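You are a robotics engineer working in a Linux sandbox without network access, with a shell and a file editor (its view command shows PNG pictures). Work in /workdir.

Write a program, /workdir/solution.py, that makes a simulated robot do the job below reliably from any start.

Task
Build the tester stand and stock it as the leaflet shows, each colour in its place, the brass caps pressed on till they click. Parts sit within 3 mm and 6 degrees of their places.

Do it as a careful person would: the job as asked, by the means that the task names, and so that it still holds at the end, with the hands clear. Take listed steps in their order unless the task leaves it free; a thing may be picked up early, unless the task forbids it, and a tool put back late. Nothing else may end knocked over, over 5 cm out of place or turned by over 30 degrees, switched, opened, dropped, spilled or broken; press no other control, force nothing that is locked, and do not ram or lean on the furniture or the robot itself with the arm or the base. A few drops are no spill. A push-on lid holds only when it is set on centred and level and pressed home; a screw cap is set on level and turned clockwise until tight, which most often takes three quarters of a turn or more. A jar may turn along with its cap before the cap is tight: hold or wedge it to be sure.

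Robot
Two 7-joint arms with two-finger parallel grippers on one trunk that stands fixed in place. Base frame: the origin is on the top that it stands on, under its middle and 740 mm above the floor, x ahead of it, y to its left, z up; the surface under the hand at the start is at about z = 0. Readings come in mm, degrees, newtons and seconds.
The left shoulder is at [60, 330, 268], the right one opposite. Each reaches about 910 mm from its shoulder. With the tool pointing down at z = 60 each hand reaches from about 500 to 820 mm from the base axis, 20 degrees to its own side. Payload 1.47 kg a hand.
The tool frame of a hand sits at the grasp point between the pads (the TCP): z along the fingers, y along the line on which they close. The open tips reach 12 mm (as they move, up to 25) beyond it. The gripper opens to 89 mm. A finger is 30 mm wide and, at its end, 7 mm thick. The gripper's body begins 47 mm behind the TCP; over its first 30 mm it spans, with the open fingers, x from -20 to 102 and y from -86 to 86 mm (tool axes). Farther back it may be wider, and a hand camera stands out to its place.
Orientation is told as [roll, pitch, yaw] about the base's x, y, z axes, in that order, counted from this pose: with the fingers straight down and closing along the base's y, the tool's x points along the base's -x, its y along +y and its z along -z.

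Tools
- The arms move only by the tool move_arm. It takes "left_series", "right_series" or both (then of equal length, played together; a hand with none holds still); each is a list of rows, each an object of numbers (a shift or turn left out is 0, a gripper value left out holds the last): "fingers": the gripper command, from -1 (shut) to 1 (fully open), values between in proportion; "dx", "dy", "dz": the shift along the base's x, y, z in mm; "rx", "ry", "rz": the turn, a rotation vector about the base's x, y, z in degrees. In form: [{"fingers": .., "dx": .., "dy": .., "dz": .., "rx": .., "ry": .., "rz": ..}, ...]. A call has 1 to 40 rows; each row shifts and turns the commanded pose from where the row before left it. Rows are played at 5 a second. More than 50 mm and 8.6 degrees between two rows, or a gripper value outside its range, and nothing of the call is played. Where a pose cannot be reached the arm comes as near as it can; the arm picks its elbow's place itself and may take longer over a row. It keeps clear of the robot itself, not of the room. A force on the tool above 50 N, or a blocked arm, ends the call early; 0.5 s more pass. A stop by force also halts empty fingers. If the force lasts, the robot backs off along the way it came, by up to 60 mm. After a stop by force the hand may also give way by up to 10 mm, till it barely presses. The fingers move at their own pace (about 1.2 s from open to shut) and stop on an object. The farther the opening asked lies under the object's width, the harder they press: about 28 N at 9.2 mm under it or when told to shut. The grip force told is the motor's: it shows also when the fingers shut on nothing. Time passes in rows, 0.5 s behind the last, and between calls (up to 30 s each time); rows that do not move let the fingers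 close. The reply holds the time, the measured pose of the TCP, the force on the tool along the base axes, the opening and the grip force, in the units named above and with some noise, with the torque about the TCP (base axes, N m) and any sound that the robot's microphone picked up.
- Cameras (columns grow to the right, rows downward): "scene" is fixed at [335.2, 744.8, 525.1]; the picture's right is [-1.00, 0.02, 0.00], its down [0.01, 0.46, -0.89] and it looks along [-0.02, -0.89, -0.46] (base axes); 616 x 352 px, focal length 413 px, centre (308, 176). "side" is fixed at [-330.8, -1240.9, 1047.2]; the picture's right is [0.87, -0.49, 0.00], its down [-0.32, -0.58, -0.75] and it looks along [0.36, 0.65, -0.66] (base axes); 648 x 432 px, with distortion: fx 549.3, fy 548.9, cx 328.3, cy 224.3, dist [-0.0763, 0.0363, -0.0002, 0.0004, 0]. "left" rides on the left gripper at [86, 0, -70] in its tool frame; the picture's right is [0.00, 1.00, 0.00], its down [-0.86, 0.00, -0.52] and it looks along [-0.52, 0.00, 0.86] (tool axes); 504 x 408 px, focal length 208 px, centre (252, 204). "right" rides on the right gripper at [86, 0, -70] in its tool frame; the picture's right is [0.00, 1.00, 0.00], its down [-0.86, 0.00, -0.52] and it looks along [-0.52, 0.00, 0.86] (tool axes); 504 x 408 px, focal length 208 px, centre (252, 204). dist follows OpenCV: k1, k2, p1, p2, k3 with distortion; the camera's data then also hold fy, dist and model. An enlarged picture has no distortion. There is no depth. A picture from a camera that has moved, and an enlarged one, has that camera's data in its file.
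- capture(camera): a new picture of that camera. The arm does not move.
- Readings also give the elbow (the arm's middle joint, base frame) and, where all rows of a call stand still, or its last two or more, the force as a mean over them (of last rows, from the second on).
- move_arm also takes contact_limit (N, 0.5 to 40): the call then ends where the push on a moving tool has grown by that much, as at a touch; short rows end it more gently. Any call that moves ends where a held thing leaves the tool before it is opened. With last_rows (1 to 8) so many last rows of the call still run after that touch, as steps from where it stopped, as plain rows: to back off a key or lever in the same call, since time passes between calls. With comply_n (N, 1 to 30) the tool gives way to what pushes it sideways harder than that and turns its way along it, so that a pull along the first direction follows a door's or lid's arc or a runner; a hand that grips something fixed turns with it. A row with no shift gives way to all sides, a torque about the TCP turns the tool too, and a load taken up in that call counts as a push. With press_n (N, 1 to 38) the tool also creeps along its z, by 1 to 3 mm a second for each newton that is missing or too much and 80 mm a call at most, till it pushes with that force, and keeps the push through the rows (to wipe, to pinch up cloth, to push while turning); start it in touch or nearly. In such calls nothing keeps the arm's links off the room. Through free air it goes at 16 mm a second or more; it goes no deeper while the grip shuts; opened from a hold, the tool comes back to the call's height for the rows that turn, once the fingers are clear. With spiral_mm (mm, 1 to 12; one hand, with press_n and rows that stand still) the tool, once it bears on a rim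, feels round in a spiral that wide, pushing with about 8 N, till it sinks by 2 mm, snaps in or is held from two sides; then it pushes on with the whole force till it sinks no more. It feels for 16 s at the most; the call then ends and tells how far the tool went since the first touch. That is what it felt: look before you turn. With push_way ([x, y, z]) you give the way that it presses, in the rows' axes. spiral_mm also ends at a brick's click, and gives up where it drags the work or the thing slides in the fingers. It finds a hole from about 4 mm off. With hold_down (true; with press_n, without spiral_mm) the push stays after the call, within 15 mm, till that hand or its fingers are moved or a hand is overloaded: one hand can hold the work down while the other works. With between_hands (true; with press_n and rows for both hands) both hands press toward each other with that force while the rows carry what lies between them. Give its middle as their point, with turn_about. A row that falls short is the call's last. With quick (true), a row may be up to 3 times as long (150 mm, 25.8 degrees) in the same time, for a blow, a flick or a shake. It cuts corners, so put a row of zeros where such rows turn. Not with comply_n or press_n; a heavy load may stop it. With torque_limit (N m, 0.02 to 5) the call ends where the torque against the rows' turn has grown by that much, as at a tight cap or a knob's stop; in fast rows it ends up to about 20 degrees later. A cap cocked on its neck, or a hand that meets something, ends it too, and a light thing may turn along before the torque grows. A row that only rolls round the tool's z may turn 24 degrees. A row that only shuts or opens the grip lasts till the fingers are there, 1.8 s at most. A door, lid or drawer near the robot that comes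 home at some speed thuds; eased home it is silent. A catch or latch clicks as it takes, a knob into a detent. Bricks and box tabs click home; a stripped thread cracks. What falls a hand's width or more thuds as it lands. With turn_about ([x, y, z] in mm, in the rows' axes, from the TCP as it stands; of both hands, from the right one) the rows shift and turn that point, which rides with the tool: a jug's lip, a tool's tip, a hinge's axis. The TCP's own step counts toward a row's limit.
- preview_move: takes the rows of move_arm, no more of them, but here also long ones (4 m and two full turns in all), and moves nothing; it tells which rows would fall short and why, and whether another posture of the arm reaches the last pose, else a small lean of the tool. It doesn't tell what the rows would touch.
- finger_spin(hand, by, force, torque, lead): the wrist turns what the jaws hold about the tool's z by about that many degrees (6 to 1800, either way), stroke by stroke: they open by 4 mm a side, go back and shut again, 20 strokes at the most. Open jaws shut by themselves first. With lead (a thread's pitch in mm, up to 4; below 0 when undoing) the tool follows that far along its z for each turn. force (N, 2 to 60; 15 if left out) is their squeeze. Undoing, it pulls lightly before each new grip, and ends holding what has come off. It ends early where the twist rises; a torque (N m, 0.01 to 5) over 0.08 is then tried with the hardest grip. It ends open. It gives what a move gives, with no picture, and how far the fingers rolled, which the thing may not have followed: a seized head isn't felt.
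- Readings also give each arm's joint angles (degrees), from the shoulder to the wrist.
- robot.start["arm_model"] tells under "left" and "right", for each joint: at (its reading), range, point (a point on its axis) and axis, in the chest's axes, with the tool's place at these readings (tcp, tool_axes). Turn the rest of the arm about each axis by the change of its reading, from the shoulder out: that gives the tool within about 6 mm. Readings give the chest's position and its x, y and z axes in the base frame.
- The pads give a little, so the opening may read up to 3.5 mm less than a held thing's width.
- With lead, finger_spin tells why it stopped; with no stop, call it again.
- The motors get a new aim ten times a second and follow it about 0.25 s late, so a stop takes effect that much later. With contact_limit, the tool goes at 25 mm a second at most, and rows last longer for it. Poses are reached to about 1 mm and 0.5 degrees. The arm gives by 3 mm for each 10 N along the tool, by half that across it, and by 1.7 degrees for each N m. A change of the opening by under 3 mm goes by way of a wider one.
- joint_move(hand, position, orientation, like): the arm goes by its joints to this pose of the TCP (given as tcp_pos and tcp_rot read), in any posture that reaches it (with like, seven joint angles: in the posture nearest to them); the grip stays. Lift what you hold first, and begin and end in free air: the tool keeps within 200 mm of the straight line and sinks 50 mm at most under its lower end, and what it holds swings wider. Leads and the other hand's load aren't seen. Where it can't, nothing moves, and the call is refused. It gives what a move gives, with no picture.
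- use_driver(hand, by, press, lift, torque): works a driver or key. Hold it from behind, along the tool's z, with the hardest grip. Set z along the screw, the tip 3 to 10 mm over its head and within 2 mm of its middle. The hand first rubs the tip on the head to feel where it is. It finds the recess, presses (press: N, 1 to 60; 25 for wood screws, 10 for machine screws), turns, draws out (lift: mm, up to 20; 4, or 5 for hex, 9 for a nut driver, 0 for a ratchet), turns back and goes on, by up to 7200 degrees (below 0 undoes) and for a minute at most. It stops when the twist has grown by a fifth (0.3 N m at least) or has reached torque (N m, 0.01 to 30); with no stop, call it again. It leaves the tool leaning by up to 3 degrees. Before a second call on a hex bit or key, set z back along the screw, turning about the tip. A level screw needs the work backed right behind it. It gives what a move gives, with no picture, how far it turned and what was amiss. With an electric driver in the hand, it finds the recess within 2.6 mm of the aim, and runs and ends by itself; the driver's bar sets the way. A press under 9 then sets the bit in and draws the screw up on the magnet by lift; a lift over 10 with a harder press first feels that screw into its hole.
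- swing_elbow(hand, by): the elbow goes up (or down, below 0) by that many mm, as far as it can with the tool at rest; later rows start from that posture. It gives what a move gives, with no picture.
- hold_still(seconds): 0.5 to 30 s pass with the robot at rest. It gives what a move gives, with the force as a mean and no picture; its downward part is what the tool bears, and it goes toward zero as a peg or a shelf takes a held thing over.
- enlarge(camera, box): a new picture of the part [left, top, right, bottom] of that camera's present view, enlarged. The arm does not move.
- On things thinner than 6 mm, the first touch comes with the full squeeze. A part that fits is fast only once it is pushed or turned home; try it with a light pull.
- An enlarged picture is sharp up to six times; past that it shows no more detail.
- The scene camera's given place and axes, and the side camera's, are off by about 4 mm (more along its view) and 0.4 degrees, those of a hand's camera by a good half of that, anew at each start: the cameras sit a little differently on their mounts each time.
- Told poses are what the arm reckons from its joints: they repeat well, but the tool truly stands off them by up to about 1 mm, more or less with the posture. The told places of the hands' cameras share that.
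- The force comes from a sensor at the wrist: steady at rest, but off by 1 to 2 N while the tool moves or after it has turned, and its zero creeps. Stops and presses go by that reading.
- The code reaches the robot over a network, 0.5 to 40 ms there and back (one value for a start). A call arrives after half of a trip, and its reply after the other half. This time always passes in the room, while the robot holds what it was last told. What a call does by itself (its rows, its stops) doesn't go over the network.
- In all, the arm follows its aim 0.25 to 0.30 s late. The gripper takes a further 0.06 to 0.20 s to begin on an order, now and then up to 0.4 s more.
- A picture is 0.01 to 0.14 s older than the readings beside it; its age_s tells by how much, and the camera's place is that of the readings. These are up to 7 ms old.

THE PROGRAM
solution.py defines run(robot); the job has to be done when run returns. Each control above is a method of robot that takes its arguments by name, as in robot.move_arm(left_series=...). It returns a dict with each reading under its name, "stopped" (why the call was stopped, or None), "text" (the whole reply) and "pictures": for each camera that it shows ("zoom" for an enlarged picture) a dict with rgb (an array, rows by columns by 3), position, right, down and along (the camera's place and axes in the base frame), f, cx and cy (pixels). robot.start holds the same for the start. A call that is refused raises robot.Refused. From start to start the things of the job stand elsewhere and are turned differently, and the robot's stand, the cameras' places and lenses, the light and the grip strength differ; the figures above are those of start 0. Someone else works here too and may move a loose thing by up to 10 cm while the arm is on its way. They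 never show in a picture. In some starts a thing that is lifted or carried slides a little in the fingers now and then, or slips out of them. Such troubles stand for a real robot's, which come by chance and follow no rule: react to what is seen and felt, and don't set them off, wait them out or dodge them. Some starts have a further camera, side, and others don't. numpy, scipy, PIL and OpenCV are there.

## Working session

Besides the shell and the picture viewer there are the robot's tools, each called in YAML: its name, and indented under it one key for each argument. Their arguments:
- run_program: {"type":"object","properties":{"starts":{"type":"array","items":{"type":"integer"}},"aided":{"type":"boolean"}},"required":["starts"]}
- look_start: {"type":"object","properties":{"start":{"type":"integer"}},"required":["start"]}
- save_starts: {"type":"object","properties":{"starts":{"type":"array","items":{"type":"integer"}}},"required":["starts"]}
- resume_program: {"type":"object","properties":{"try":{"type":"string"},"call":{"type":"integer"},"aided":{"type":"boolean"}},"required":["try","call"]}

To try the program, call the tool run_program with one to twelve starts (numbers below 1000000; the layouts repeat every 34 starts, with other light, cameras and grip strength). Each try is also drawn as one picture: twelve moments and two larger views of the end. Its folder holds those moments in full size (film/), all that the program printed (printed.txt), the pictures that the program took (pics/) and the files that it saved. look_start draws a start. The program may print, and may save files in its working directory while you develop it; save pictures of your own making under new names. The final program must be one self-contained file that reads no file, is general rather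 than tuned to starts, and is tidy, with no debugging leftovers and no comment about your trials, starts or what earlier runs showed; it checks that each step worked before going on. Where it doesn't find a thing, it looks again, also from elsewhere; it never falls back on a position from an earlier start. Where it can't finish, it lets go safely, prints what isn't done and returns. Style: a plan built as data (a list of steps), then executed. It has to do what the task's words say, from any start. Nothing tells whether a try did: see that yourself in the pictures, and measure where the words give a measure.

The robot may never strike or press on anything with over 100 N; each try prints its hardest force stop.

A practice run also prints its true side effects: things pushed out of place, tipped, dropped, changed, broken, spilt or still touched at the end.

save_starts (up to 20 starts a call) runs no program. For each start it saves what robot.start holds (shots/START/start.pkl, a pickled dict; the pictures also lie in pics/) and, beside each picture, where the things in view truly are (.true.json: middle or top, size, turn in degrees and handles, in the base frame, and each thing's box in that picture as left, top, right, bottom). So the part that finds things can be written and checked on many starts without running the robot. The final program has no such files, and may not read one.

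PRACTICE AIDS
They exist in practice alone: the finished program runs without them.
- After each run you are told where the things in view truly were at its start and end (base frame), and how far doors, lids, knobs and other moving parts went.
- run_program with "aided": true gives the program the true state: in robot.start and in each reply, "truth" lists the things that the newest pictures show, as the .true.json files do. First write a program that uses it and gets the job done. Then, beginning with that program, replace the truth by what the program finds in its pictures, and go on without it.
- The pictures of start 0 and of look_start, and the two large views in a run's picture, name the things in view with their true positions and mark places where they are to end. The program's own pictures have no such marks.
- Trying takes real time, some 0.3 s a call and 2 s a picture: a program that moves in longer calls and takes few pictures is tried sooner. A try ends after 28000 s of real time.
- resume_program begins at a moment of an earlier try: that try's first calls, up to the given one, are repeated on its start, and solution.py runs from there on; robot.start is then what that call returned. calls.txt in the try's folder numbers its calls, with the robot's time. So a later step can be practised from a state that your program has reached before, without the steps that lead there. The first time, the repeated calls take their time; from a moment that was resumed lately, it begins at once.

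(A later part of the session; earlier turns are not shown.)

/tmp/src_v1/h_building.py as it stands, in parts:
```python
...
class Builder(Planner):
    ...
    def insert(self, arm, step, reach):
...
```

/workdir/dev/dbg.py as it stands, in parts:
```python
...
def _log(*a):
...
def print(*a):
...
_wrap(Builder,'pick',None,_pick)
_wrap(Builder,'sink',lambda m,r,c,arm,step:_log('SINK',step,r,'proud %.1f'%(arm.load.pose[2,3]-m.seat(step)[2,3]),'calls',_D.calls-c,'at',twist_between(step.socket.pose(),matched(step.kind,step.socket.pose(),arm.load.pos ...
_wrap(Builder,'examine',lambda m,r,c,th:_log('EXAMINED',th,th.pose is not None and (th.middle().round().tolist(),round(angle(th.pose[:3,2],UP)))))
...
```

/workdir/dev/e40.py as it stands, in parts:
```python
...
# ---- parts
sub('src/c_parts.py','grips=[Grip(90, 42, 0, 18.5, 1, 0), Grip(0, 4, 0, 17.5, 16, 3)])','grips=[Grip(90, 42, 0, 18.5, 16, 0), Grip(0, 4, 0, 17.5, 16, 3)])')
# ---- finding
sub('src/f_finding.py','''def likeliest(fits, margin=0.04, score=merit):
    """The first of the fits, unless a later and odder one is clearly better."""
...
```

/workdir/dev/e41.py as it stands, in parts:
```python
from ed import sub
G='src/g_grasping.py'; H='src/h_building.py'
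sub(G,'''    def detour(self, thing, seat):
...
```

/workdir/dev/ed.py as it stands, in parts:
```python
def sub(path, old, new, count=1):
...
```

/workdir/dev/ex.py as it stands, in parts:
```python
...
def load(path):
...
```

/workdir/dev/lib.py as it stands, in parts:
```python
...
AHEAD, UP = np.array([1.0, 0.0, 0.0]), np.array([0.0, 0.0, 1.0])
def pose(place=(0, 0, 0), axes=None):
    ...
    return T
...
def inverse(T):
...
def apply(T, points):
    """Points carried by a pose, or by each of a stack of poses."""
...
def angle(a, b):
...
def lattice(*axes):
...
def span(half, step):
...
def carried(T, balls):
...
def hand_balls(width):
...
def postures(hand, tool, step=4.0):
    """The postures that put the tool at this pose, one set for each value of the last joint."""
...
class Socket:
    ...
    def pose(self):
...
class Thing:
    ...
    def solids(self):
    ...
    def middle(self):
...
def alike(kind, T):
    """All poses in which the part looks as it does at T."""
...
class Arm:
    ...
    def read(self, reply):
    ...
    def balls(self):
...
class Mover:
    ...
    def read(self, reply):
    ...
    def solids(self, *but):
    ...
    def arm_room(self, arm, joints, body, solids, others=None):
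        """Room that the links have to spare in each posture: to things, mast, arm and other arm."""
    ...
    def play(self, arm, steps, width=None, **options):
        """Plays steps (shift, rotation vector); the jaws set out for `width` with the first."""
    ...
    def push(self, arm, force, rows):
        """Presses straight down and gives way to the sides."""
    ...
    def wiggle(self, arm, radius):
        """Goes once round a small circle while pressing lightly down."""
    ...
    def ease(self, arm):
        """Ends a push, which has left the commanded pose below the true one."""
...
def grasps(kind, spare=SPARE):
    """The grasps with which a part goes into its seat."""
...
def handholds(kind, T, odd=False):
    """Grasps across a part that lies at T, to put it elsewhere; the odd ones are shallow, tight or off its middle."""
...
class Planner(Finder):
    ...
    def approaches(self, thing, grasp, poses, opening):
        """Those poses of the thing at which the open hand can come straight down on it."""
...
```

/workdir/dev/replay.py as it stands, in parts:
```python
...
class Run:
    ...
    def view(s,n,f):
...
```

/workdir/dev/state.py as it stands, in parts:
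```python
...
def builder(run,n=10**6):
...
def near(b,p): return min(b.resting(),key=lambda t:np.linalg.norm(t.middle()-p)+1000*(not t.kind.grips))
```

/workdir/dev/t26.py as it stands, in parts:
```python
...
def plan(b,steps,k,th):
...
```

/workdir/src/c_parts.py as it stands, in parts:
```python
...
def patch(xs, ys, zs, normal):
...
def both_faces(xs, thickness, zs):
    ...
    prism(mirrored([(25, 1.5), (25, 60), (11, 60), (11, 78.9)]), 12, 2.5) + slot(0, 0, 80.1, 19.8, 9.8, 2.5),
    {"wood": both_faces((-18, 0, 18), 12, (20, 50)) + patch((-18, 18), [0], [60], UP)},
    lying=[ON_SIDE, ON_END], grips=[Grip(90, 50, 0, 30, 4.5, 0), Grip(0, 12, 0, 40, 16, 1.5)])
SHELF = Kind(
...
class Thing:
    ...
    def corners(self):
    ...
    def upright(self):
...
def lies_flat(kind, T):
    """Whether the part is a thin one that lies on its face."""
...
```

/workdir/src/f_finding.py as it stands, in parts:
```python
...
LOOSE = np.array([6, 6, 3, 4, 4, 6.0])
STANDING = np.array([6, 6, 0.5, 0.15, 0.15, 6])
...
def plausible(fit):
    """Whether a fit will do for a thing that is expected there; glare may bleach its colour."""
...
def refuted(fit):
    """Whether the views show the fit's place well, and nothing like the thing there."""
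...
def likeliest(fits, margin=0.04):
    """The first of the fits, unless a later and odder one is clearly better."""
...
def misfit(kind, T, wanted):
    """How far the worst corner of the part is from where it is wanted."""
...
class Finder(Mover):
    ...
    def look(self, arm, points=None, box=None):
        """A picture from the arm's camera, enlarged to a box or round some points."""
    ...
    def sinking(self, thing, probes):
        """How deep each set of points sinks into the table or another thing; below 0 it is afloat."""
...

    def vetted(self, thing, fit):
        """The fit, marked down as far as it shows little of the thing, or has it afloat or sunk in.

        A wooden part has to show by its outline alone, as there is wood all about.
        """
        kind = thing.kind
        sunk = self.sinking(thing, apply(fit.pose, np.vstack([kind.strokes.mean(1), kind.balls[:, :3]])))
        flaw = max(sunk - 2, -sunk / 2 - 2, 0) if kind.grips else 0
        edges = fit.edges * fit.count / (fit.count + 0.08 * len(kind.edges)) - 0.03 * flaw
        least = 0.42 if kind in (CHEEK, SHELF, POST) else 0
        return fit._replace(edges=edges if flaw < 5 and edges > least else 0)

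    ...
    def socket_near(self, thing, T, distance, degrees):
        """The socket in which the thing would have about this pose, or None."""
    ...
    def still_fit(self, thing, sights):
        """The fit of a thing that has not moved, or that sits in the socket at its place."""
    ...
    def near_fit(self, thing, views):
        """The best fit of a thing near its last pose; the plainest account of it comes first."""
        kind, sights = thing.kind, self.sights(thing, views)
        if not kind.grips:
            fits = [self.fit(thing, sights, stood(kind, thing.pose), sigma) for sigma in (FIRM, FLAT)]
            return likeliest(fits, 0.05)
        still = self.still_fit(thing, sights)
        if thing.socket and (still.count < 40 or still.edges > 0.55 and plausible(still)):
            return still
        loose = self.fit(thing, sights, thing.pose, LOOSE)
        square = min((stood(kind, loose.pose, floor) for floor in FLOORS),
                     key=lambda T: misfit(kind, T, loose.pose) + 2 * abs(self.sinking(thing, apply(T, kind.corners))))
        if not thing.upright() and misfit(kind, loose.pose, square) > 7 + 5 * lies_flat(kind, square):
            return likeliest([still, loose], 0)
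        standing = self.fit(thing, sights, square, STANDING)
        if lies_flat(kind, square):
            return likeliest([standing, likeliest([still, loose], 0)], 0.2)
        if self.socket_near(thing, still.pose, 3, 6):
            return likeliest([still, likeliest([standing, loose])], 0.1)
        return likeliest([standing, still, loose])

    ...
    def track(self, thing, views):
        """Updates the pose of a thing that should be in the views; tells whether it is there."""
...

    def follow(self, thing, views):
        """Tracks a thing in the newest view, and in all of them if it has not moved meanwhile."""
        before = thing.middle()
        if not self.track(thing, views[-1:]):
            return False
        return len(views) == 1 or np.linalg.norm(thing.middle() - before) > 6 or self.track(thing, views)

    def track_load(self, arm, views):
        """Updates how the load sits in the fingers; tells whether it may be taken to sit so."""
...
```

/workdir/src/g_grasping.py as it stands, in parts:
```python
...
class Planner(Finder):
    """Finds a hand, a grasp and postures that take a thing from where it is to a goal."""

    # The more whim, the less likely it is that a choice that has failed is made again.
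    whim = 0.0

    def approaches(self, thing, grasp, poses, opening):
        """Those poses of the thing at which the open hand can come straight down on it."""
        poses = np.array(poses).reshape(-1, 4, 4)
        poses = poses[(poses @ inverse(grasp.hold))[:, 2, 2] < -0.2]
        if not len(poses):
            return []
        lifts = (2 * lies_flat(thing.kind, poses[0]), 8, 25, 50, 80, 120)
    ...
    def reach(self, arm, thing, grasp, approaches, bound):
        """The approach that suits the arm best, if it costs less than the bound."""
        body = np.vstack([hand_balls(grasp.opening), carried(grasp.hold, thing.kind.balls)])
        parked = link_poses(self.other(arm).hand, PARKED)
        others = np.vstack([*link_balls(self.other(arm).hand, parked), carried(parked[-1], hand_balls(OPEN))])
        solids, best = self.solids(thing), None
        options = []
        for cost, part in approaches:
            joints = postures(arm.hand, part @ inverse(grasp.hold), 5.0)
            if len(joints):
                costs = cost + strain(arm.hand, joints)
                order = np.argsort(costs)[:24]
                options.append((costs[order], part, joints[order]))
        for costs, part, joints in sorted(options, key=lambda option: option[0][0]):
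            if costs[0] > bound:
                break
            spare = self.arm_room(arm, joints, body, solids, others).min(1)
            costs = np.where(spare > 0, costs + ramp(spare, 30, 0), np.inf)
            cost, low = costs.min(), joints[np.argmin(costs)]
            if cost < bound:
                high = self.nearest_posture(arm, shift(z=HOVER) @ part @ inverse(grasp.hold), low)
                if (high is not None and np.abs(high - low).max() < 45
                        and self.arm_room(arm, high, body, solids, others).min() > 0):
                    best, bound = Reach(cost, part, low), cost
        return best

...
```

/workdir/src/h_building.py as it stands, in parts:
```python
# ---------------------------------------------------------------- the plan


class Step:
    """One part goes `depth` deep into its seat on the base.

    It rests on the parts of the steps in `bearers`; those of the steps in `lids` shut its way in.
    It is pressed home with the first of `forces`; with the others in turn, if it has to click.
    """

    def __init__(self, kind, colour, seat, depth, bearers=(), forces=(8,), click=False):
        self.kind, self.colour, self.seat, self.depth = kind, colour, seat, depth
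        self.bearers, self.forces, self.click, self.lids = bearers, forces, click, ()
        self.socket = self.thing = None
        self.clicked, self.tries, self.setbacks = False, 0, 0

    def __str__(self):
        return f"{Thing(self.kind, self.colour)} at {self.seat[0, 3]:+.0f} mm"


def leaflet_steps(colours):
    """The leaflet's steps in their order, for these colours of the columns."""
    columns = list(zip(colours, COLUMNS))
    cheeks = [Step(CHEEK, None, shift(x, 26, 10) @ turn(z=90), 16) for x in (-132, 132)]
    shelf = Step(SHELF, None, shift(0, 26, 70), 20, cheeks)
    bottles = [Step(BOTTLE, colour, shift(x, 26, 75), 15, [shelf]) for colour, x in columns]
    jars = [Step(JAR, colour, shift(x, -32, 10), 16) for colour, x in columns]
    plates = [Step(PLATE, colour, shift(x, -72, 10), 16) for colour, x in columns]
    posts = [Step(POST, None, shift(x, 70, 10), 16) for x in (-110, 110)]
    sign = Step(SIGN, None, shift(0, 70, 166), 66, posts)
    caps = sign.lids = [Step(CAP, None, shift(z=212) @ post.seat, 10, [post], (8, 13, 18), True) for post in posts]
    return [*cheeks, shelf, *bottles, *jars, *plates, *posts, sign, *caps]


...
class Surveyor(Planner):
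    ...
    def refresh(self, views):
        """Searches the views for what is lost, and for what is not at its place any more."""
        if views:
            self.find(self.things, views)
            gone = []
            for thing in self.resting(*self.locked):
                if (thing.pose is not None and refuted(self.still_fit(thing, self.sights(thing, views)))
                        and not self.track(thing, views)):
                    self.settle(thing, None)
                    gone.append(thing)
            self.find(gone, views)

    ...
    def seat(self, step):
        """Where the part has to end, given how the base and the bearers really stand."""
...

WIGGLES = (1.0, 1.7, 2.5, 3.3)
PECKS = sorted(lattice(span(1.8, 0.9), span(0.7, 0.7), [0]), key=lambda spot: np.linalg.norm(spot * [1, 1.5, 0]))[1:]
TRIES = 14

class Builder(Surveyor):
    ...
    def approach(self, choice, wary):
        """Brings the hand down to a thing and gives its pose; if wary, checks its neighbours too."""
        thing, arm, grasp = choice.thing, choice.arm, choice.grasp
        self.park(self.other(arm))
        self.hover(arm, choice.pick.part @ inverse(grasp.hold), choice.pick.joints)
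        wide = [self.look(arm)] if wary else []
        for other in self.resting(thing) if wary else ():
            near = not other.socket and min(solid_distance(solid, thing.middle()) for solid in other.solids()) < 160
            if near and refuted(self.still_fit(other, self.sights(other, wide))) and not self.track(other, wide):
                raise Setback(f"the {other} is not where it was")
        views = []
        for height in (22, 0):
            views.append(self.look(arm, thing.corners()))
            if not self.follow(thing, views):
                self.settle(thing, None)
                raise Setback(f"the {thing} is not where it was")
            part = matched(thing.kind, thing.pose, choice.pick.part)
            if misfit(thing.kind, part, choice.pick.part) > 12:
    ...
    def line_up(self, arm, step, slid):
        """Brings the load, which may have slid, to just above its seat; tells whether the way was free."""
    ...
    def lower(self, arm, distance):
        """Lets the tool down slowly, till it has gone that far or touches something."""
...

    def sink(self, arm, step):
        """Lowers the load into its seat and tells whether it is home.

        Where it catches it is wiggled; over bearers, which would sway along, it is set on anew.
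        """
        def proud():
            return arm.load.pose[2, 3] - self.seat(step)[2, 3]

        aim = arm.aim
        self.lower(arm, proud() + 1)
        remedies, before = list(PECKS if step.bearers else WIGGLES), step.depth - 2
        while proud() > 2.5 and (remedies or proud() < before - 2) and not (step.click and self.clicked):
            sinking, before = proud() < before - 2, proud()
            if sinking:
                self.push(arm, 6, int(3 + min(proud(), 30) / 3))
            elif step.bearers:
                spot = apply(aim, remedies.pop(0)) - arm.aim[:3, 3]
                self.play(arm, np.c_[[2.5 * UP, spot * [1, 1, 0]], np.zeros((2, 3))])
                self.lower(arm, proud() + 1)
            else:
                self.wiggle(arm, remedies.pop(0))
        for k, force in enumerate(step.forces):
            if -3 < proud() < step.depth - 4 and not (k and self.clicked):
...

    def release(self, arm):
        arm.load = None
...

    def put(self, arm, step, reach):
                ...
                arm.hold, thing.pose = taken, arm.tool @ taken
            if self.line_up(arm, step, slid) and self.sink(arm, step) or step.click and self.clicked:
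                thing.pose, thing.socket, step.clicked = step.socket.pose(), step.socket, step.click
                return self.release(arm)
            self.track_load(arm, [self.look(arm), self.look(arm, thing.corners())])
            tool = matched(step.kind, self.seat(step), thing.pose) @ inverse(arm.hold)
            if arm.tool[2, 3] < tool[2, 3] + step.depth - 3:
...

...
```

```bash
cd /workdir && G='##|DROP|PICK|EXAMINED|DRAG|HANDOVER|SINK|STOPPED'; echo == 113; awk '$1>=655 && $1<870' runs/034_start113/log.txt | grep -E "$G" | cut -c1-150; echo == 137;  awk '$1>=110 && $1<200' runs/034_start137/log.txt | grep -E "$G" | cut -c1-150; echo == 111;  awk '$1>=40 && $1<175' runs/034_start111/log.txt | grep -E "$G" | cut -c1-150; grep -n "paint" src/d_vision.py
```

```text
== 113
 657 1080 DROP forked post [ 456. -438.  168.]
 661 1087 DROP forked post [ 433. -232.  315.]
 663 1089 ## forked post at -110 mm: the forked post slipped out of the fingers
 674 1112 EXAMINED forked post ([566.0, -126.0, 8.0], 90)
 674 1112 PICK forked post [ 457. -493.  120.] tilt 0 right 0.2 w16 lean 0 to [ 408. -186.  122.] tilt 0
 695 1142 SINK forked post at -110 mm True proud 1.0 calls 3 at [2.  0.8 1.  0.1 0.  0.2]
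 699 1145 PICK forked post [ 566. -126.    8.] tilt 90 left 3.4 w16 lean -82 to [400.  79. 394.] tilt 45
 709 1168 HANDOVER forked post 0.1 0.2 then w16
 720 1189 ## forked post at +110 mm: the right hand does not get hold of the forked post
 731 1204 PICK forked post [363.  73.  28.] tilt 93 left 2.3 w16 lean -37 to [ 626. -220.  121.] tilt 0
 736 1211 ## forked post at +110 mm: the forked post has moved
 747 1227 EXAMINED forked post ([360.0, 68.0, 17.0], 90)
 747 1227 PICK forked post [360.  68.  17.] tilt 89 right 4.8 w16 lean -37 to [ 626. -220.  121.] tilt 0
 752 1241 ## forked post at +110 mm: the forked post has moved
 782 1298 EXAMINED forked post ([346.0, -561.0, 9.0], 90)
 782 1298 DRAG forked post [ 346. -561.    9.] 1.2 [ 15. -37.   0.]
 786 1326 ## forked post at +110 mm: the forked post has moved
 798 1346 EXAMINED forked post ([360.0, -558.0, 17.0], 93)
 798 1346 DRAG forked post [ 360. -558.   17.] 0.6 [ 37. -15.   0.]
 802 1374 ## forked post at +110 mm: the forked post has moved
 815 1398 EXAMINED forked post ([338.0, -559.0, 17.0], 90)
 815 1398 ## forked post at +110 mm: there is no way to take the part
 834 1442 ## forked post at +110 mm: the part or the base is not found
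 845 1481 EXAMINED forked post ([360.0, 68.0, 17.0], 90)
 845 1481 PICK forked post [360.  68.  17.] tilt 89 right 9.3 w16 lean -60 to [ 626. -220.  121.] tilt 0
 867 1523 SINK forked post at +110 mm True proud 1.1 calls 3 at [ 1.1  0.3  1.1  0.3 -0.1  0.2]
== 137
 110  205 SINK cheek at +132 mm True proud 1.0 calls 3 at [ 0.1  0.6  1.   0.1 -0.1 -0.2]
 114  208 PICK shelf [ 401. -681.   15.] tilt 5 right 0.2 w50 lean 0 to [ 305. -220.   80.] tilt 0
 123  225 DROP shelf [ 400. -680.   60.]
 125  227 ## shelf at +0 mm: the shelf slipped out of the fingers
 137  252 EXAMINED shelf ([407.0, -689.0, 15.0], 11)
 137  252 PICK shelf [ 407. -689.   15.] tilt 11 right 0.2 w50 lean 0 to [ 305. -220.   80.] tilt 0
 144  285    STOPPED move_arm stopped in row 8 (right hand): the held thing left the tool; the commanded pose is now the measured one
 144  285 ## shelf at +0 mm: the shelf slipped out of the fingers
 155  304 EXAMINED shelf ([410.0, -688.0, 10.0], 0)
 155  304 PICK shelf [ 410. -688.   10.] tilt 0 right 1.3 w50 lean 0 to [ 305. -220.   80.] tilt 0
 164  328    STOPPED joint_move stopped (right hand): the held thing left the tool; the commanded pose is now the measured one
 164  328 ## shelf at +0 mm: the shelf slipped out of the fingers
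 195  389 EXAMINED shelf ([554.0, -411.0, 10.0], 0)
 195  389 PICK shelf [ 554. -411.   10.] tilt 0 right 2.3 w50 lean -22 to [ 305. -220.   80.] tilt 0
== 111
  44  106 PICK cheek [ 325. -395.   49.] tilt 0 right 0.7 w50 lean 0 to [302.  24.  50.] tilt 0
  71  147 SINK cheek at -132 mm False proud 17.3 calls 6 at [ 0.5 -0.8 17.3  0.3 -0.  -0.2]
  88  173 SINK cheek at -132 mm False proud 5.1 calls 9 at [ 0.3  0.8  5.1 -0.1 -0.  -0. ]
 109  201 SINK cheek at -132 mm False proud 5.4 calls 9 at [-0.2  0.6  5.4 -0.  -0.   0.3]
 127  225 SINK cheek at -132 mm False proud 17.2 calls 6 at [-0.2 -0.8 17.2 -0.1 -0.2 -0.2]
 130  227 ## cheek at -132 mm: the cheek does not go in
 149  256 EXAMINED cheek ([440.0, -196.0, 40.0], 0)
 149  256 PICK cheek [ 440. -196.   40.] tilt 0 right 0.2 w50 lean 0 to [302.  23.  50.] tilt 0
 171  296 SINK cheek at -132 mm False proud 17.5 calls 6 at [ 0.8  0.2 17.5  0.1 -0.1  0.3]
136:    def paint_votes(self, samples, tint, poses):
181:Fit = namedtuple("Fit", "kind pose edges paint count")
184:def paint_share(thing, poses, sights):
187:        sum(s.paint_votes(samples, thing.colour if tint == "own" else tint, poses) for s in sights)
188:        for tint, samples in thing.kind.paint.items()], 1)
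198:        out.append(total / (count + 0.15 * len(thing.kind.edges)) + 0.4 * paint_share(thing, part, sights))
294:    return [Fit(p.thing.kind, T, near @ share / (share.sum() + 5), paint_share(p.thing, T[None], p.sights)[0],
306:        tint = np.max([view.tint(thing.colour if name == "own" else name) for name in kind.paint
```

```bash
cd /workdir && sed -n 134,150p src/d_vision.py; sed -n 182,192p src/d_vision.py; grep -E "mounts|SURVEYED" runs/034_start111/log.txt | tail -3 | cut -c1-160; awk '$1>=45 && $1<=92' runs/034_start111/log.txt | grep -v " n0 " | grep -E "fit (cheek|base)|play|SINK" | cut -c1-150 | sed 's/stopped in row.*/STOP/' | head -64; awk '$1>=171 && $1<200' runs/034_start111/log.txt | grep -E "SINK" | cut -c1-150
```

```text
        return np.array([(likeness * seen).sum(1), seen.sum(1)]) * skip

    def paint_votes(self, samples, tint, poses):
        local = inverse(self.view.camera()) @ poses
        points, normals = apply(local, samples[:, 0]), samples[:, 1] @ np.swapaxes(local[:, :3, :3], 1, 2)
        at, seen = self.spots(points)
        weight = seen * ramp(-(normals * unit(points)).sum(-1), 0.1, 0.5)
        return np.array([(self.view.tint(tint)[at] * weight).sum(1), weight.sum(1)])

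    def matches(self, kind, T, reach):
        """For each visible edge sample: its place, the way across it, and the nearest edges."""
        camera = self.view.camera()
        local = inverse(camera) @ T
        eye = inverse(local)[:3, 3]
        points, ways, facing = (a[0] for a in kind.outline(eye[None]))
        rays = points - eye
        length = np.linalg.norm(rays, axis=1)


def paint_share(thing, poses, sights):
    """How well the colours at each pose are those of the thing."""
    total, count = np.stack([
        sum(s.paint_votes(samples, thing.colour if tint == "own" else tint, poses) for s in sights)
        for tint, samples in thing.kind.paint.items()], 1)
    weight = np.minimum(count, 2) + 0.1
    return np.prod(((total + 0.02) / (count + 1)) ** (weight / weight.sum(0)), 0)


  24   38   mounts 8 [-0.51, -0.73, -3.33, -0.19, 0.2, -0.03] [-0.51, 0.85, -2.82, -0.1, -0.0, -0.09]
  44  106   mounts 16 [1.1, -0.32, -2.44, -0.12, 0.04, -0.07] [-0.54, 1.65, -2.61, -0.02, 0.0, -0.05]
  44  106 SURVEYED [] pinned 9 base [ 275.3 -108.2   13.1] -90.4
  49  115   fit base [49] 76/83 n122 STILL [-0.2  0.3  0.3 -0.   0.  -0.1] 
  50  115   fit cheek [50] 60/86 n112 STILL [ 0.2  0.5  0.1  0.   0.  -0.1] 
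  51  118   play r 2 [  0.2   0.5 -57.9   0.    0.   -0.1] w65.9 F [0.2 0.  0. ] err [ 0.  -0.5  0.1  0.2 -0.1  0. ] moved [ -0.2  -0.1 -58. ] 
  52  118   fit cheek [52] 66/86 n116 STILL [ 0.2  0.3  0.3 -0.  -0.  -0.1] 
  52  118   fit cheek [50, 52] 64/91 n228 STILL [ 0.2  0.4  0.2  0.   0.  -0.1] 
  53  120   play r 8 [ -0.   -0.1 -21.8   0.   -0.    0. ] w65.9 F [-0.1  0.1  0.1] err [ 0.1 -0.2  0.6  0.2 -0.1  0. ] moved [  0.1   0.2 -21.3] 
  54  122   play r 1 [0. 0. 0. 0. 0. 0.] w49.9 F [-0.1  0.   0.3] err [ 0.  -0.2  0.7  0.2 -0.1  0. ] moved [-0.1  0.   0.1] 
  55  124   play r 8 [  0.   0. 120.   0.   0.   0.] w49.9 F [-0.1  0.1 -0.7] err [ 0.  -0.  -0.   0.2 -0.1  0. ] moved [  0.    0.2 119.3] 
  59  128   fit cheek [58, 59] 55/94 n171 GRIPPED [-0.1  0.   0.  -0.   0.   0.1] 
  59  128   fit cheek [58, 59] 55/94 n171 SLID [-0.2  0.   0.1 -0.   0.1  0.1] 
  59  128   fit cheek [58, 59] 63/94 n162 SLIPPED [ 4.5  0.4 -1.9 -0.8  6.6 -1.9] 
  59  128   fit base [58, 59] 81/91 n328 FIRM [-0.1 -0.5 -0.  -0.   0.  -0. ] 
  59  128   fit base [58, 59] 81/91 n328 FLAT [-0.1 -0.5  0.  -0.   0.  -0. ] 
  60  133   play r 4 [   0.4    2.8 -100.5    6.6   -0.8   -1.9] w49.9 F [ 0.   0.1 -0.2] err [ 0.4 -0.8 -0.1 -0.3 -0.2  0.2] moved [   0.4    1.8 -10
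  62  133   fit base [61, 62] 83/84 n201 FIRM [ 0.2  0.1  0.2 -0.1 -0.   0. ] 
  62  133   fit base [61, 62] 83/84 n201 FLAT [ 0.2  0.1  0.3 -0.1 -0.   0. ] 
  63  134   play r 1 [-0.3  1.  -0.7  0.2  0.1 -0.2] w49.9 F [ 0.   0.  -0.5] err [ 0.2 -0.4 -0.2  0.1  0.1 -0. ] moved [-0.5  1.4 -0.8] 
  64  134   play r 1 [ 0.2 -0.4  0.1 -0.4 -0.3  0.3] w49.9 F [ 0.1 -0.1 -0.2] err [ 0.2  0.2  0.7 -0.2  0.   0.2] moved [0.1 0.2 0.9] 
  65  135   play r 1 [ 0.1 -0.6 -0.8  0.2  0.1 -0.2] w49.9 F [-0.1  0.  -0.3] err [-0.2 -0.3  0.5  0.1 -0.2 -0.1] moved [-0.3 -1.  -1. ] 
  66  136   play r 21 [  0.    0.  -20.8   0.    0.    0. ] w49.9 F [0.  0.  0.1] err [0. 0. 0. 0. 0. 0.] moved [ 0.1  0.1 -2.2] STOP
  67  139   play r 10 [0. 0. 0. 0. 0. 0.] w49.9 F [ 0.  -0.5  3.1] err [0. 0. 0. 0. 0. 0.] moved [ 0.4 -0.3 -0.2] 
  68  141   play r 10 [0. 0. 0. 0. 0. 0.] w49.9 F [ 0.4 -0.7  1.6] err [0. 0. 0. 0. 0. 0.] moved [0.2 0.  0. ] 
  69  144   play r 10 [0. 0. 0. 0. 0. 0.] w49.9 F [ 0.4 -1.1  1.9] err [0. 0. 0. 0. 0. 0.] moved [0.2 0.  0. ] 
  70  146   play r 10 [0. 0. 0. 0. 0. 0.] w49.9 F [ 0.7 -0.8  1.7] err [0. 0. 0. 0. 0. 0.] moved [ 0.2 -0.5 -0.1] 
  71  147 SINK cheek at -132 mm False proud 17.3 calls 6 at [ 0.5 -0.8 17.3  0.3 -0.  -0.2]
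  73  147   fit cheek [72, 73] 57/89 n161 GRIPPED [ 1.  -0.  -0.3  0.1  0.6  0.1] 
  73  147   fit cheek [72, 73] 59/90 n163 SLID [ 0.9 -0.  -0.2  0.1  1.1  0. ] 
  73  147   fit cheek [72, 73] 69/90 n173 SLIPPED [-5.  -0.4  1.6  0.5 -6.2  1.6] 
  74  150   play r 7 [  0.   0. 100.   0.   0.   0.] w49.9 F [-0.2  0.1 -0.4] err [ 0.5 -0.4  0.5 -0.  -0.  -0.1] moved [  0.5  -0.4 100.5] 
  76  150   fit cheek [75, 76] 61/92 n170 GRIPPED [-0.1 -0.1 -0.   0.1 -0.   0.2] 
  76  150   fit cheek [75, 76] 61/92 n170 SLID [-0.1 -0.1 -0.   0.1 -0.1  0.2] 
  76  150   fit cheek [75, 76] 61/92 n170 SLIPPED [-0.1 -0.1 -0.   0.2 -0.1  0.3] 
  76  150   fit base [75, 76] 81/89 n302 FIRM [-0.3  0.1  0.1 -0.  -0.  -0. ] 
  76  150   fit base [75, 76] 81/89 n302 FLAT [-0.3  0.1  0.1 -0.  -0.  -0. ] 
  77  154   play r 4 [ -1.   -2.7 -94.8  -6.5   0.7   1.9] w49.9 F [-0.1  0.2 -0.1] err [-0.1 -0.3 -0.4 -0.1 -0.  -0. ] moved [ -1.6  -2.6 -95.7] 
  79  154   fit base [78, 79] 77/83 n216 FIRM [ 0.   0.1 -0.  -0.  -0.   0. ] 
  79  154   fit base [78, 79] 77/83 n216 FLAT [ 0.   0.1 -0.1 -0.  -0.   0. ] 
  80  157   play r 22 [  0.    0.  -21.7   0.    0.    0. ] w49.9 F [0.3 1.4 0.2] err [0. 0. 0. 0. 0. 0.] moved [ 0.5  0.8 -9.1] STOP
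  81  159   play r 6 [0. 0. 0. 0. 0. 0.] w49.9 F [-0.9 -1.3  7.2] err [0. 0. 0. 0. 0. 0.] moved [ 0.1  0.2 -6.6] 
  82  160   play r 4 [0. 0. 0. 0. 0. 0.] w49.9 F [-0.8 -0.6  5.1] err [0. 0. 0. 0. 0. 0.] moved [0.1 0.1 0. ] 
  83  163   play r 10 [0. 0. 0. 0. 0. 0.] w49.9 F [0.4 0.4 3. ] err [0. 0. 0. 0. 0. 0.] moved [-0.5 -0.2  0.1] 
  84  166   play r 10 [0. 0. 0. 0. 0. 0.] w49.9 F [-0.4  0.4  3. ] err [0. 0. 0. 0. 0. 0.] moved [0.2 0.  0. ] 
  85  168   play r 10 [0. 0. 0. 0. 0. 0.] w49.9 F [ 0.4 -0.6  3. ] err [0. 0. 0. 0. 0. 0.] moved [0.3 0.1 0. ] 
  86  170   play r 10 [0. 0. 0. 0. 0. 0.] w49.9 F [ 0.6 -1.1  3.2] err [0. 0. 0. 0. 0. 0.] moved [0.  0.1 0. ] 
  87  172   play r 4 [0. 0. 0. 0. 0. 0.] w49.9 F [ 0.4 -1.2  6.5] err [0. 0. 0. 0. 0. 0.] moved [ 0.   0.2 -0.1] 
  88  173 SINK cheek at -132 mm False proud 5.1 calls 9 at [ 0.3  0.8  5.1 -0.1 -0.  -0. ]
  90  173   fit cheek [89, 90] 31/94 n125 GRIPPED [ 0.1  0.  -0.1  0.   0.   0. ] 
  90  173   fit cheek [89, 90] 66/91 n169 SLID [1.1 0.  4.8 0.  0.1 0.1] 
  90  173   fit cheek [89, 90] 66/91 n167 SLIPPED [1.1 0.  4.8 0.  0.2 0.1] 
  91  175   play r 7 [ 0.   0.  18.7  0.2  0.   0.1] w49.9 F [ 0.1  0.  -0.3] err [ 0.2  0.3 -0.3 -0.2 -0.  -0.1] moved [ 0.2  0.3 18.4] 
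  92  177   play r 7 [  0.   0. 100.   0.   0.   0.] w49.9 F [ 0.   0.  -0.3] err [ 1.  -0.2  1.   0.1  0.4 -0.1] moved [  0.8  -0.5 101.3] 
 171  296 SINK cheek at -132 mm False proud 17.5 calls 6 at [ 0.8  0.2 17.5  0.1 -0.1  0.3]
 182  310 SINK cheek at -132 mm True proud -0.1 calls 3 at [ 0.1 -0.1 -0.1 -0.2 -0.   0. ]
```

```bash
cd /workdir && awk '$1>=709 && $1<=722' runs/034_start113/log.txt | grep -v " n0 " | cut -c1-170 | head -16; awk '$1>=747 && $1<=753' runs/034_start113/log.txt | grep -v " n0 " | grep -E "forked|play" | tail -14 | cut -c1-150; cat > dev/t31.py <<'E'
from t26 import *
R,b,steps=builder('034_start117',98); th=near(b,np.array((162,-300,28)))
print(th,th.middle(),th.pose[:3,:3].round(2))
for odd in (False,True):
    opts=grasps(th.kind)+handholds(th.kind,th.pose,odd)
    n=0
    for g in opts:
        ap=b.approaches(th,g,alike(th.kind,th.pose),g.opening)
        for c,part in ap:
            tool=part@inverse(g.hold); row=[]
            for arm in b.arms.values():
                j=postures(arm.hand,tool,5.0)
                if not len(j): row.append('-'); continue
                body=np.vstack([hand_balls(g.opening),carried(g.hold,th.kind.balls)])
                sp=b.arm_room(arm,j,body,b.solids(th)); k=sp.min(1).argmax(); row.append(str(sp[k].round()))
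            if odd==False: print(g.width,round(g.cost,1),tool[:3,2].round(2),*row)
E
cd dev; python3 t31.py | head -40
```

```text
 709 1168   play l 14 [  0.   0. 280.   0.   0.   0.] w16.0 F [-0.1  0.4 -0.9] err [-0.6  0.9 -0.6  0.1  0.2 -0.1] moved [ -0.6   0.2 278.8] 
 709 1168 HANDOVER forked post 0.1 0.2 then w16
 710 1171   swing l [34, 28, 4, 61, 12, 99, -88] [471. -58. 342.] dq 1
 711 1174   swing l [4, 2, 2, 101, 36, 93, 45] [468. 134. 345.] dq 2
 712 1176   swing r [-7, -29, -2, 86, -5, 79, -21] [ 425. -417.  674.] dq 0
 713 1178   swing r [62, -36, 2, 122, -24, 55, -71] [306.  17. 505.] dq 1
 715 1178   fit forked post [714, 715] 60/8 n22 GRIPPED [ 0.4 -0.2  0.4 -0.  -0.   0.4] 
 715 1178   fit forked post [714, 715] 65/3 n22 SLID [-0.9 -0.1  2.5 -0.  -0.1  0.3] BAD
 715 1178   fit forked post [714, 715] 67/8 n23 SLIPPED [ 0.5  0.   1.  -0.  -1.5  0.8] 
 716 1180   play r 1 [-0.8  1.2 -0.4 -0.2  0.1 -0.4] w32.1 F [-1.8  1.8  0.5] err [ 0.6 -0.2  0.3  0.1 -0.  -0.1] moved [0.3 1.5 0.6] 
 717 1182   play r 16 [ 44.5  28.9 -53.   -0.    0.   -0. ] w32.1 F [-0.1 -0.3  0.4] err [0. 0. 0. 0. 0. 0.] moved [ 15.1   9.6 -18.1] stopped in row 8 (right hand): the 
 718 1183   play r 1 [0. 0. 0. 0. 0. 0.] w40.0 F [0.  0.  0.1] err [0. 0. 0. 0. 0. 0.] moved [0. 0. 0.] 
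 719 1185   play r 10 [-44.5 -29.   53.    0.    0.    0. ] w40.0 F [-0.1  0.3 -0.1] err [-0.9 -0.3 -0.1  0.   0.   0. ] moved [-45.4 -29.3  52.9] 
 720 1189   swing r [-29, -10, 0, 65, 0, 80, 0] [ 463. -562.  704.] dq 1
 720 1189 ## forked post at +110 mm: the right hand does not get hold of the forked post
 721 1191   swing l [28, -7, 3, 136, -10, 49, 83] [428. 137. 166.] dq 2
 747 1227   fit forked post [741, 743, 745, 747] 49/75 n885  [-0.7 -0.7  0.  -0.4 -0.2 -0. ] 
 747 1227   fit forked post [741, 743, 745, 747] 55/74 n841  [-0. -0. -0. -0. -0.  0.] 
 747 1227   fit forked post [741, 743, 745, 747] 53/75 n854  [-0.6 -0.6  0.1  0.1  0.3 -0.1] 
 747 1227   fit forked post [741, 743, 745, 747] 55/74 n860 STILL [ 0.   0.1  0.   0.  -0.  -0. ] 
 747 1227   fit forked post [741, 743, 745, 747] 55/75 n860 LOOSE [ 0.1  0.1  0.   0.   0.  -0. ] 
 747 1227   fit forked post [741, 743, 745, 747] 54/74 n876 STANDING [-0.1  0.  -0.1 -0.1 -0.   0. ] 
 747 1227   fit forked post [741, 743, 745, 747] 52/2 n25 STILL [ 0.3  0.1  0.   0.  -0.  -0.5] BAD
 747 1227   fit forked post [741, 743, 745, 747] 54/74 n876 STILL [ 0.   0.  -0.  -0.1 -0.  -0. ] 
 747 1227 EXAMINED forked post ([360.0, 68.0, 17.0], 90)
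 747 1227 PICK forked post [360.  68.  17.] tilt 89 right 4.8 w16 lean -37 to [ 626. -220.  121.] tilt 0
 752 1241   fit forked post [752] 49/80 n177 STILL [-1.1  1.1  0.3  0.1 -0.1  0.1] 
 752 1241   fit forked post [752] 58/80 n250 LOOSE [ 1.4  4.2 10.5  0.8 -4.2  0.1] 
 752 1241 ## forked post at +110 mm: the forked post has moved
 753 1242   play r 1 [0. 0. 0. 0. 0. 0.] w88.8 F [ 1.9 -2.2  0.2] err [ 0.1 -0.3  0.   0.1  0.2  0.1] moved [ 0.   0.1 -0.2] 
cheek [ 162.4 -299.7   28.7] [[ 0.2 -0.2 -1. ]
 [-0.  -1.   0.2]
 [-1.  -0.  -0.2]]
12 3.2 [ 0.8 -0.2 -0.6] [ 40.  16. 184. -83.] [ 40.  45. -70. 296.]
12 3.7 [ 0.7 -0.1 -0.7] [ 40. -46. 193. -84.] -
12 4.4 [ 0.6 -0.1 -0.8] [ 40.  45. 187. -83.] -
12 4.4 [ 0.6 -0.1 -0.8] [ 40.  45. 187. -83.] -
12 5.8 [ 0.4 -0.1 -0.9] [ 40. -36. 193. -91.] -
12 5.8 [ 0.4 -0.1 -0.9] [ 40. -36. 193. -91.] -
12 7.5 [ 0.2 -0.  -1. ] [ 40.  45. 123. -96.] -
12 7.5 [ 0.2 -0.  -1. ] [ 40.  45. 123. -96.] -
12.0 1.7 [ 0.3 -0.  -0.9] [ 40.  -8. 146. -93.] -
12.0 1.7 [ 0.1  0.  -1. ] [ 40.  45. 160. -50.] -
12.0 1.9 [ 0.4 -0.1 -0.9] [ 40. -11. 184. -82.] -
12.0 1.9 [-0.1  0.1 -1. ] [ 40.  45. 180. -32.] -
12.0 2.1 [ 0.5 -0.1 -0.8] [ 40. -22. 193. -93.] -
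12.0 2.1 [-0.2  0.1 -1. ] [ 40.  45. 180. -20.] -
12.0 2.4 [ 0.6 -0.1 -0.8] [ 40.  45. 189. -92.] -
12.0 2.4 [-0.3  0.1 -0.9] [ 40.  44. 159. -15.] [ 40.  -4.  -6. 227.]
12.0 2.8 [ 0.7 -0.1 -0.7] [ 40.  25. 185. -81.] -
12.0 2.8 [-0.4  0.1 -0.9] [ 40.  43. 116. -15.] [ 40.  45.  -2. 396.]
12.0 3.3 [ 0.8 -0.2 -0.6] [ 40.  45. 109. -86.] [-10.  45. -73. 334.]
12.0 3.8 [ 0.9 -0.2 -0.5] [ 40.  45. 157. -85.] [ 40.  45. -72. 270.]
12.0 1.6 [ 0.2 -0.  -1. ] [ 40.  45. 134. -82.] -
80.0 2.6 [ 0.1 -0.1 -1. ] [ 40. -21. 194. -83.] -
80.0 2.7 [ 0.1 -0.3 -1. ] [ 40. -22. 149. -58.] -
80.0 3.0 [ 0.1 -0.4 -0.9] [ 40.  29. 194. -30.] -
80.0 3.3 [ 0.  -0.5 -0.9] [ 40.  31. 191. -22.] [ -7.  45.  -9. 307.]
80.0 3.7 [ 0.  -0.6 -0.8] [ 40. -17. 189. -21.] [ 40.  45.  -8. 284.]
12.0 1.7 [ 0.1  0.  -1. ] [ 40.  45. 126. -51.] -
12.0 1.7 [ 0.3 -0.  -0.9] [ 40.  -8. 141. -93.] -
12.0 1.9 [-0.1  0.1 -1. ] [ 40.  45. 184. -56.] -
12.0 1.9 [ 0.4 -0.1 -0.9] [ 40. -11. 184. -82.] -
12.0 2.1 [-0.2  0.1 -1. ] [ 40.  20. 169. -54.] -
12.0 2.1 [ 0.5 -0.1 -0.8] [ 40. -22. 193. -93.] -
12.0 2.4 [-0.3  0.1 -0.9] [ 40.  -1.  91. -44.] [ 40.  45. -31. 316.]
12.0 2.4 [ 0.6 -0.1 -0.8] [ 40.  45. 189. -92.] -
12.0 2.8 [-0.4  0.1 -0.9] [ 40.  43. 102. -31.] [ 40.  45. -18. 402.]
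12.0 3.3 [-0.6  0.2 -0.8] [ 40.  45.  94. -16.] [ 40.  45.  -3. 471.]
12.0 3.8 [-0.6  0.2 -0.8] - [ 40.  45.  -2. 422.]
```

```bash
cd /workdir && cp -r src src_bak_1720 && python3 - <<'E'
import sys; sys.path.insert(0,'dev')
from ed import sub
F,G,H,C='src/f_finding.py','src/g_grasping.py','src/h_building.py','src/c_parts.py'
sub(C,'''{"wood": both_faces((-18, 0, 18), 12, (20, 50)) + patch((-18, 18), [0], [60], UP)},''',
'''{"wood": both_faces((-18, 0, 18), 12, (20, 50)) + patch((-18, 18), [0], [60], UP)
     + [p for s in (1, -1) for p in patch([25 * s], [0], (25, 38, 50), (s, 0, 0))]},''')
sub(F,'''    def vetted(self, thing, fit):''','''    def sunk(self, thing, T):
        return self.sinking(thing, apply(T, np.vstack([thing.kind.strokes.mean(1), thing.kind.balls[:, :3]])))

    def vetted(self, thing, fit):''')
sub(F,'''        kind = thing.kind
        sunk = self.sinking(thing, apply(fit.pose, np.vstack([kind.strokes.mean(1), kind.balls[:, :3]])))
''','''        kind, sunk = thing.kind, self.sunk(thing, fit.pose)
''')
sub(F,'2 * abs(self.sinking(thing, apply(T, kind.corners))))','2 * abs(self.sunk(thing, T)))')
sub(F,'''        if not thing.upright() and misfit(kind, loose.pose, square) > 7 + 5 * lies_flat(kind, square):
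            return likeliest([still, loose], 0)
        standing = self.fit(thing, sights, square, STANDING)
        if lies_flat(kind, square):
            return likeliest([standing, likeliest([still, loose], 0)], 0.2)
        if self.socket_near(thing, still.pose, 3, 6):
            return likeliest([still, likeliest([standing, loose])], 0.1)
''','''        leaning = likeliest([still, loose], min(misfit(kind, loose.pose, thing.pose), 14) / 120)
        if not thing.upright() and misfit(kind, loose.pose, square) > 7 + 5 * lies_flat(kind, square):
            return leaning
        standing = self.fit(thing, sights, square, STANDING)
        if lies_flat(kind, square):
            return likeliest([standing, leaning], 0.2)
        if self.socket_near(thing, still.pose, 3, 6):
            return likeliest([still, likeliest([standing, loose], 0.12)], 0.1)
''')
sub(F,'''    def follow(self, thing, views):''','''    def gone(self, thing, views):
        """Whether the views show that a thing has left its place. Seen from afar, a seated part may seem a little off."""
        sights = self.sights(thing, views)
        if not refuted(self.still_fit(thing, sights)):
            return False
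        fit = thing.socket and self.fit(thing, sights, thing.pose, LOOSE)
        if fit and plausible(fit) and misfit(thing.kind, fit.pose, thing.pose) < 9 and fit.pose[2, 3] < thing.pose[2, 3] + 3:
            return False
        return not self.track(thing, views)

    def follow(self, thing, views):''')
sub(H,'''                if (thing.pose is not None and refuted(self.still_fit(thing, self.sights(thing, views)))
                        and not self.track(thing, views)):
''','''                if thing.pose is not None and self.gone(thing, views):
''')
sub(H,'''            if near and refuted(self.still_fit(other, self.sights(other, wide))) and not self.track(other, wide):
''','''            if near and self.gone(other, wide):
''')
sub(H,'''    It is pressed home with the first of `forces`; with the others in turn, if it has to click.
    """

    def __init__(self, kind, colour, seat, depth, bearers=(), forces=(8,), click=False):
        self.kind, self.colour, self.seat, self.depth = kind, colour, seat, depth
        self.bearers, self.forces, self.click, self.lids = bearers, forces, click, ()
''','''    It is pressed home with the first of `forces`; with the others in turn, if it has to click.
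    Where it catches on a bearer, it is set on anew at each of the `pecks`, given in the tool's frame.
    Within `slack` of its seat it drops home when it is let go.
    """

    def __init__(self, kind, colour, seat, depth, bearers=(), forces=(8,), click=False, pecks=PECKS):
        self.kind, self.colour, self.seat, self.depth = kind, colour, seat, depth
        self.bearers, self.forces, self.click, self.pecks = bearers, forces, click, pecks
        self.lids, self.slack = (), min(depth / 3, 8)
''')
sub(H,'''# ---------------------------------------------------------------- the plan

''','''# ---------------------------------------------------------------- the plan

PECKS = sorted(lattice(span(1.8, 0.9), span(0.7, 0.7), [0]), key=lambda spot: np.linalg.norm(spot * [1, 1.5, 0]))[1:]
CROSS_PECKS = [side * far * way for far in (0.9, 1.8, 2.7, 3.6) for way in np.eye(3)[1::-1] for side in (1, -1)]

''')
sub(H,'''WIGGLES = (1.0, 1.7, 2.5, 3.3)
PECKS = sorted(lattice(span(1.8, 0.9), span(0.7, 0.7), [0]), key=lambda spot: np.linalg.norm(spot * [1, 1.5, 0]))[1:]
''','''WIGGLES = (1.0, 1.7, 2.5, 3.3)
''')
sub(H,'66, posts)','66, posts, pecks=CROSS_PECKS)')
s=open(H).read()
a=s.index('    def sink(self'); b=s.index('    def release(self')
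s=s[:a]+'''    def proud(self, arm, step):
        return arm.load.pose[2, 3] - self.seat(step)[2, 3]

    def home(self, arm, step):
        """Whether the load is in its seat."""
        if step.click:
            return self.clicked
        aside = np.linalg.norm((arm.load.pose - self.seat(step))[:2, 3])
        return abs(self.proud(arm, step)) < step.slack and aside < 8

    def sink(self, arm, step):
        """Lowers the load into its seat and presses it home.

        Where it catches it is wiggled; over bearers, which would sway along, it is set on anew.
        """
        aim, before = arm.aim, step.depth - 2
        remedies = list(step.pecks if step.bearers else WIGGLES)
        self.lower(arm, self.proud(arm, step) + 1)
        while not (step.click and self.clicked):
            proud = self.proud(arm, step)
            if 2.5 < proud < before - 2:
                self.push(arm, 6, int(3 + min(proud, 30) / 3))
                if step.bearers:
                    self.ease(arm)
            elif proud < step.slack or not remedies:
                break
            elif step.bearers:
                spot = apply(aim, remedies.pop(0)) - arm.aim[:3, 3]
                self.play(arm, np.c_[[2.5 * UP, spot * [1, 1, 0]], np.zeros((2, 3))])
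                self.lower(arm, self.proud(arm, step) + 1)
            else:
                self.wiggle(arm, remedies.pop(0))
            before = proud
        for k, force in enumerate(step.forces):
            if -3 < self.proud(arm, step) < step.depth - 4 and not (k and self.clicked):
                self.push(arm, force, 4)
        self.ease(arm)

'''+s[b:]
open(H,'w').write(s)
sub(H,'''            if self.line_up(arm, step, slid) and self.sink(arm, step) or step.click and self.clicked:
                thing.pose, thing.socket, step.clicked = step.socket.pose(), step.socket, step.click
                return self.release(arm)
            self.track_load(arm, [self.look(arm), self.look(arm, thing.corners())])
''','''            if self.line_up(arm, step, slid):
                self.sink(arm, step)
            if not self.home(arm, step):
                self.track_load(arm, [self.look(arm), self.look(arm, thing.corners())])
            if self.home(arm, step):
                thing.pose, thing.socket, step.clicked = step.socket.pose(), step.socket, step.click
                return self.release(arm)
''')
sub(G,'''    # The more whim, the less likely it is that a choice that has failed is made again.
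''','''    # The more whim, the less likely it is that a choice that has failed is made again, and
    # the more of the margin between the arms is given up; the robot guards that one itself.
''')
sub(G,'''        solids, best = self.solids(thing), None
        options = []
''','''        solids, given_up = self.solids(thing), min(4 * self.whim, 16) * np.array([0, 0, 0.5, 1])
        options, best = [], None
''')
sub(G,'spare = self.arm_room(arm, joints, body, solids, others).min(1)','spare = (self.arm_room(arm, joints, body, solids, others) + given_up).min(1)')
sub(G,'and self.arm_room(arm, high, body, solids, others).min() > 0):','and (self.arm_room(arm, high, body, solids, others) + given_up).min() > 0):')
sub('dev/dbg.py',"_log('SINK',step,r,","_log('SINK',step,m.home(arm,step),")
E
./build.sh; cat > dev/t32.py <<'E'
from t26 import *
R,b,steps=builder('034_start117',98); th=near(b,np.array((162,-300,28)))
for sb in (0,2,3,5):
    steps[1].setbacks=sb; print(sb,plan(b,steps,1,th))
R,b,steps=builder('034_start108',704); th=near(b,np.array((63,-264,12)))
steps[-1].setbacks=5; print(plan(b,steps,len(steps)-1,th))
# vision regressions
R,b,steps=builder('034_start121',99); th=near(b,np.array((171,-297,31))); f=b.near_fit(th,[R.view(99,b)]); print('121',f.edges,f.paint,apply(f.pose,th.kind.middle),plausible(f))
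R,b,steps=builder('034_start113',752); th=near(b,np.array((360,68,17))); f=b.near_fit(th,[R.view(752,b)]); print('113',f.edges,f.paint,apply(f.pose,th.kind.middle),plausible(f))
R,b,steps=builder('034_start116',570); vs=[R.view(n,b) for n in (564,566,568,570)]; b.refresh(vs); print('116',[str(t) for t in b.parts if not t.socket])
R,b,steps=builder('034_start116',574); th=near(b,np.array((345,-450,35))); f=b.near_fit(th,[R.view(n,b) for n in (572,574)]); print('116',f.edges,f.paint,apply(f.pose,th.kind.middle),angle(f.pose[:3,2],UP))
E
cd dev; python3 t32.py; cat mock.py | head -30
```

```text
0 there is no way to take the part (11s)
2 pick cheek c6.9 w12 right lean 27->37 to [ 540. -128.   25.] tilt 89 (4s)
3 pick cheek c9.0 w12 right lean 27->37 to [ 540. -128.   25.] tilt 89 (4s)
5 pick cheek c8.4 w12 right lean 35->45 to [ 420. -148.   25.] tilt 89 (6s)
there is no way to take the part (6s)
121 0.6319968399109855 0.7009006130600269 [ 171.3 -297.3   30.9] True
113 0.4974582322247264 0.8039999999999999 [359.   68.8  17.3] True
116 ['brass cap', 'brass cap']
116 0.6153710067933431 0.8407451171875 [ 345.5 -451.3   35.2] 0.023988624093441664
"""Truth-based stand-in for the robot and the vision: tests planning and flow."""
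import sys,pickle,time,glob; sys.path[:0]=['/workdir/dev','/workdir']
import lib
from lib import *
np.set_printoptions(suppress=True,precision=1,linewidth=200)
K={k.name:k for k in (LEAFLET,BASE,RACK,BOARD,CHEEK,POST,SIGN,PLATE,SHELF,BOTTLE,JAR,CAP)}
class Mock:
    class Refused(Exception): pass
    def __init__(s,n):
        s.start=pickle.load(open(f'/workdir/shots/{n}/start.pkl','rb')); s.st=dict(s.start); s.st['stopped']=None; s.st['text']=''; s.n=0; s.b=None; s.expect=0; s.drop=None
    def set(s,h,q,text=''):
        T=link_poses(h,q)[-1]
        s.st[h+'_tcp_pos']=T[:3,3].tolist(); s.st[h+'_tcp_rot']=Rotation.from_matrix((T@DOWN)[:3,:3]).as_euler('xyz',degrees=True).tolist(); s.st[h+'_joint angles']=list(q); s.n+=1
        if s.b and s.b.arms[h].load:
            a=s.b.arms[h]; s.b.truth[a.load]=T@a.hold
            if s.drop and s.drop(a): s.st[h+'_width']=0
        return dict(s.st,text=text)
    def joint_move(s,hand,position,orientation,like): return s.set(hand,np.array(like))
    def capture(s,camera): s.n+=1; return dict(pictures={camera:s.start['pictures'][camera]})
    def enlarge(s,camera,box): s.n+=1; return dict(pictures={'zoom':s.start['pictures'][camera]})
    def move_arm(s,left_series=None,right_series=None,**o):
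        h='left' if left_series else 'right'; q=np.array(s.st[h+'_joint angles']); T=link_poses(h,q)[-1]
        rows=left_series or right_series; assert len(rows)<=40
        for r in rows:
            d=np.array([r.get(k,0) for k in('dx','dy','dz','rx','ry','rz')]); assert np.linalg.norm(d[:3])<=50 and np.linalg.norm(d[3:])<=8.6
            T=pose(T[:3,3]+d[:3],(turn(*d[3:])@T)[:3,:3])
            if 'fingers' in r: s.st[h+'_width']=max((r['fingers']+1)/2*OPEN,s.expect if r['fingers']==-1 else 0)
        if np.abs([[r.get(k,0) for k in('dx','dy','dz','rx','ry','rz')] for r in rows]).max()>0:
            Q=postures(h,T,0.5)
            if len(Q): q=Q[np.argmin(((Q-q)**2).sum(1))]
```

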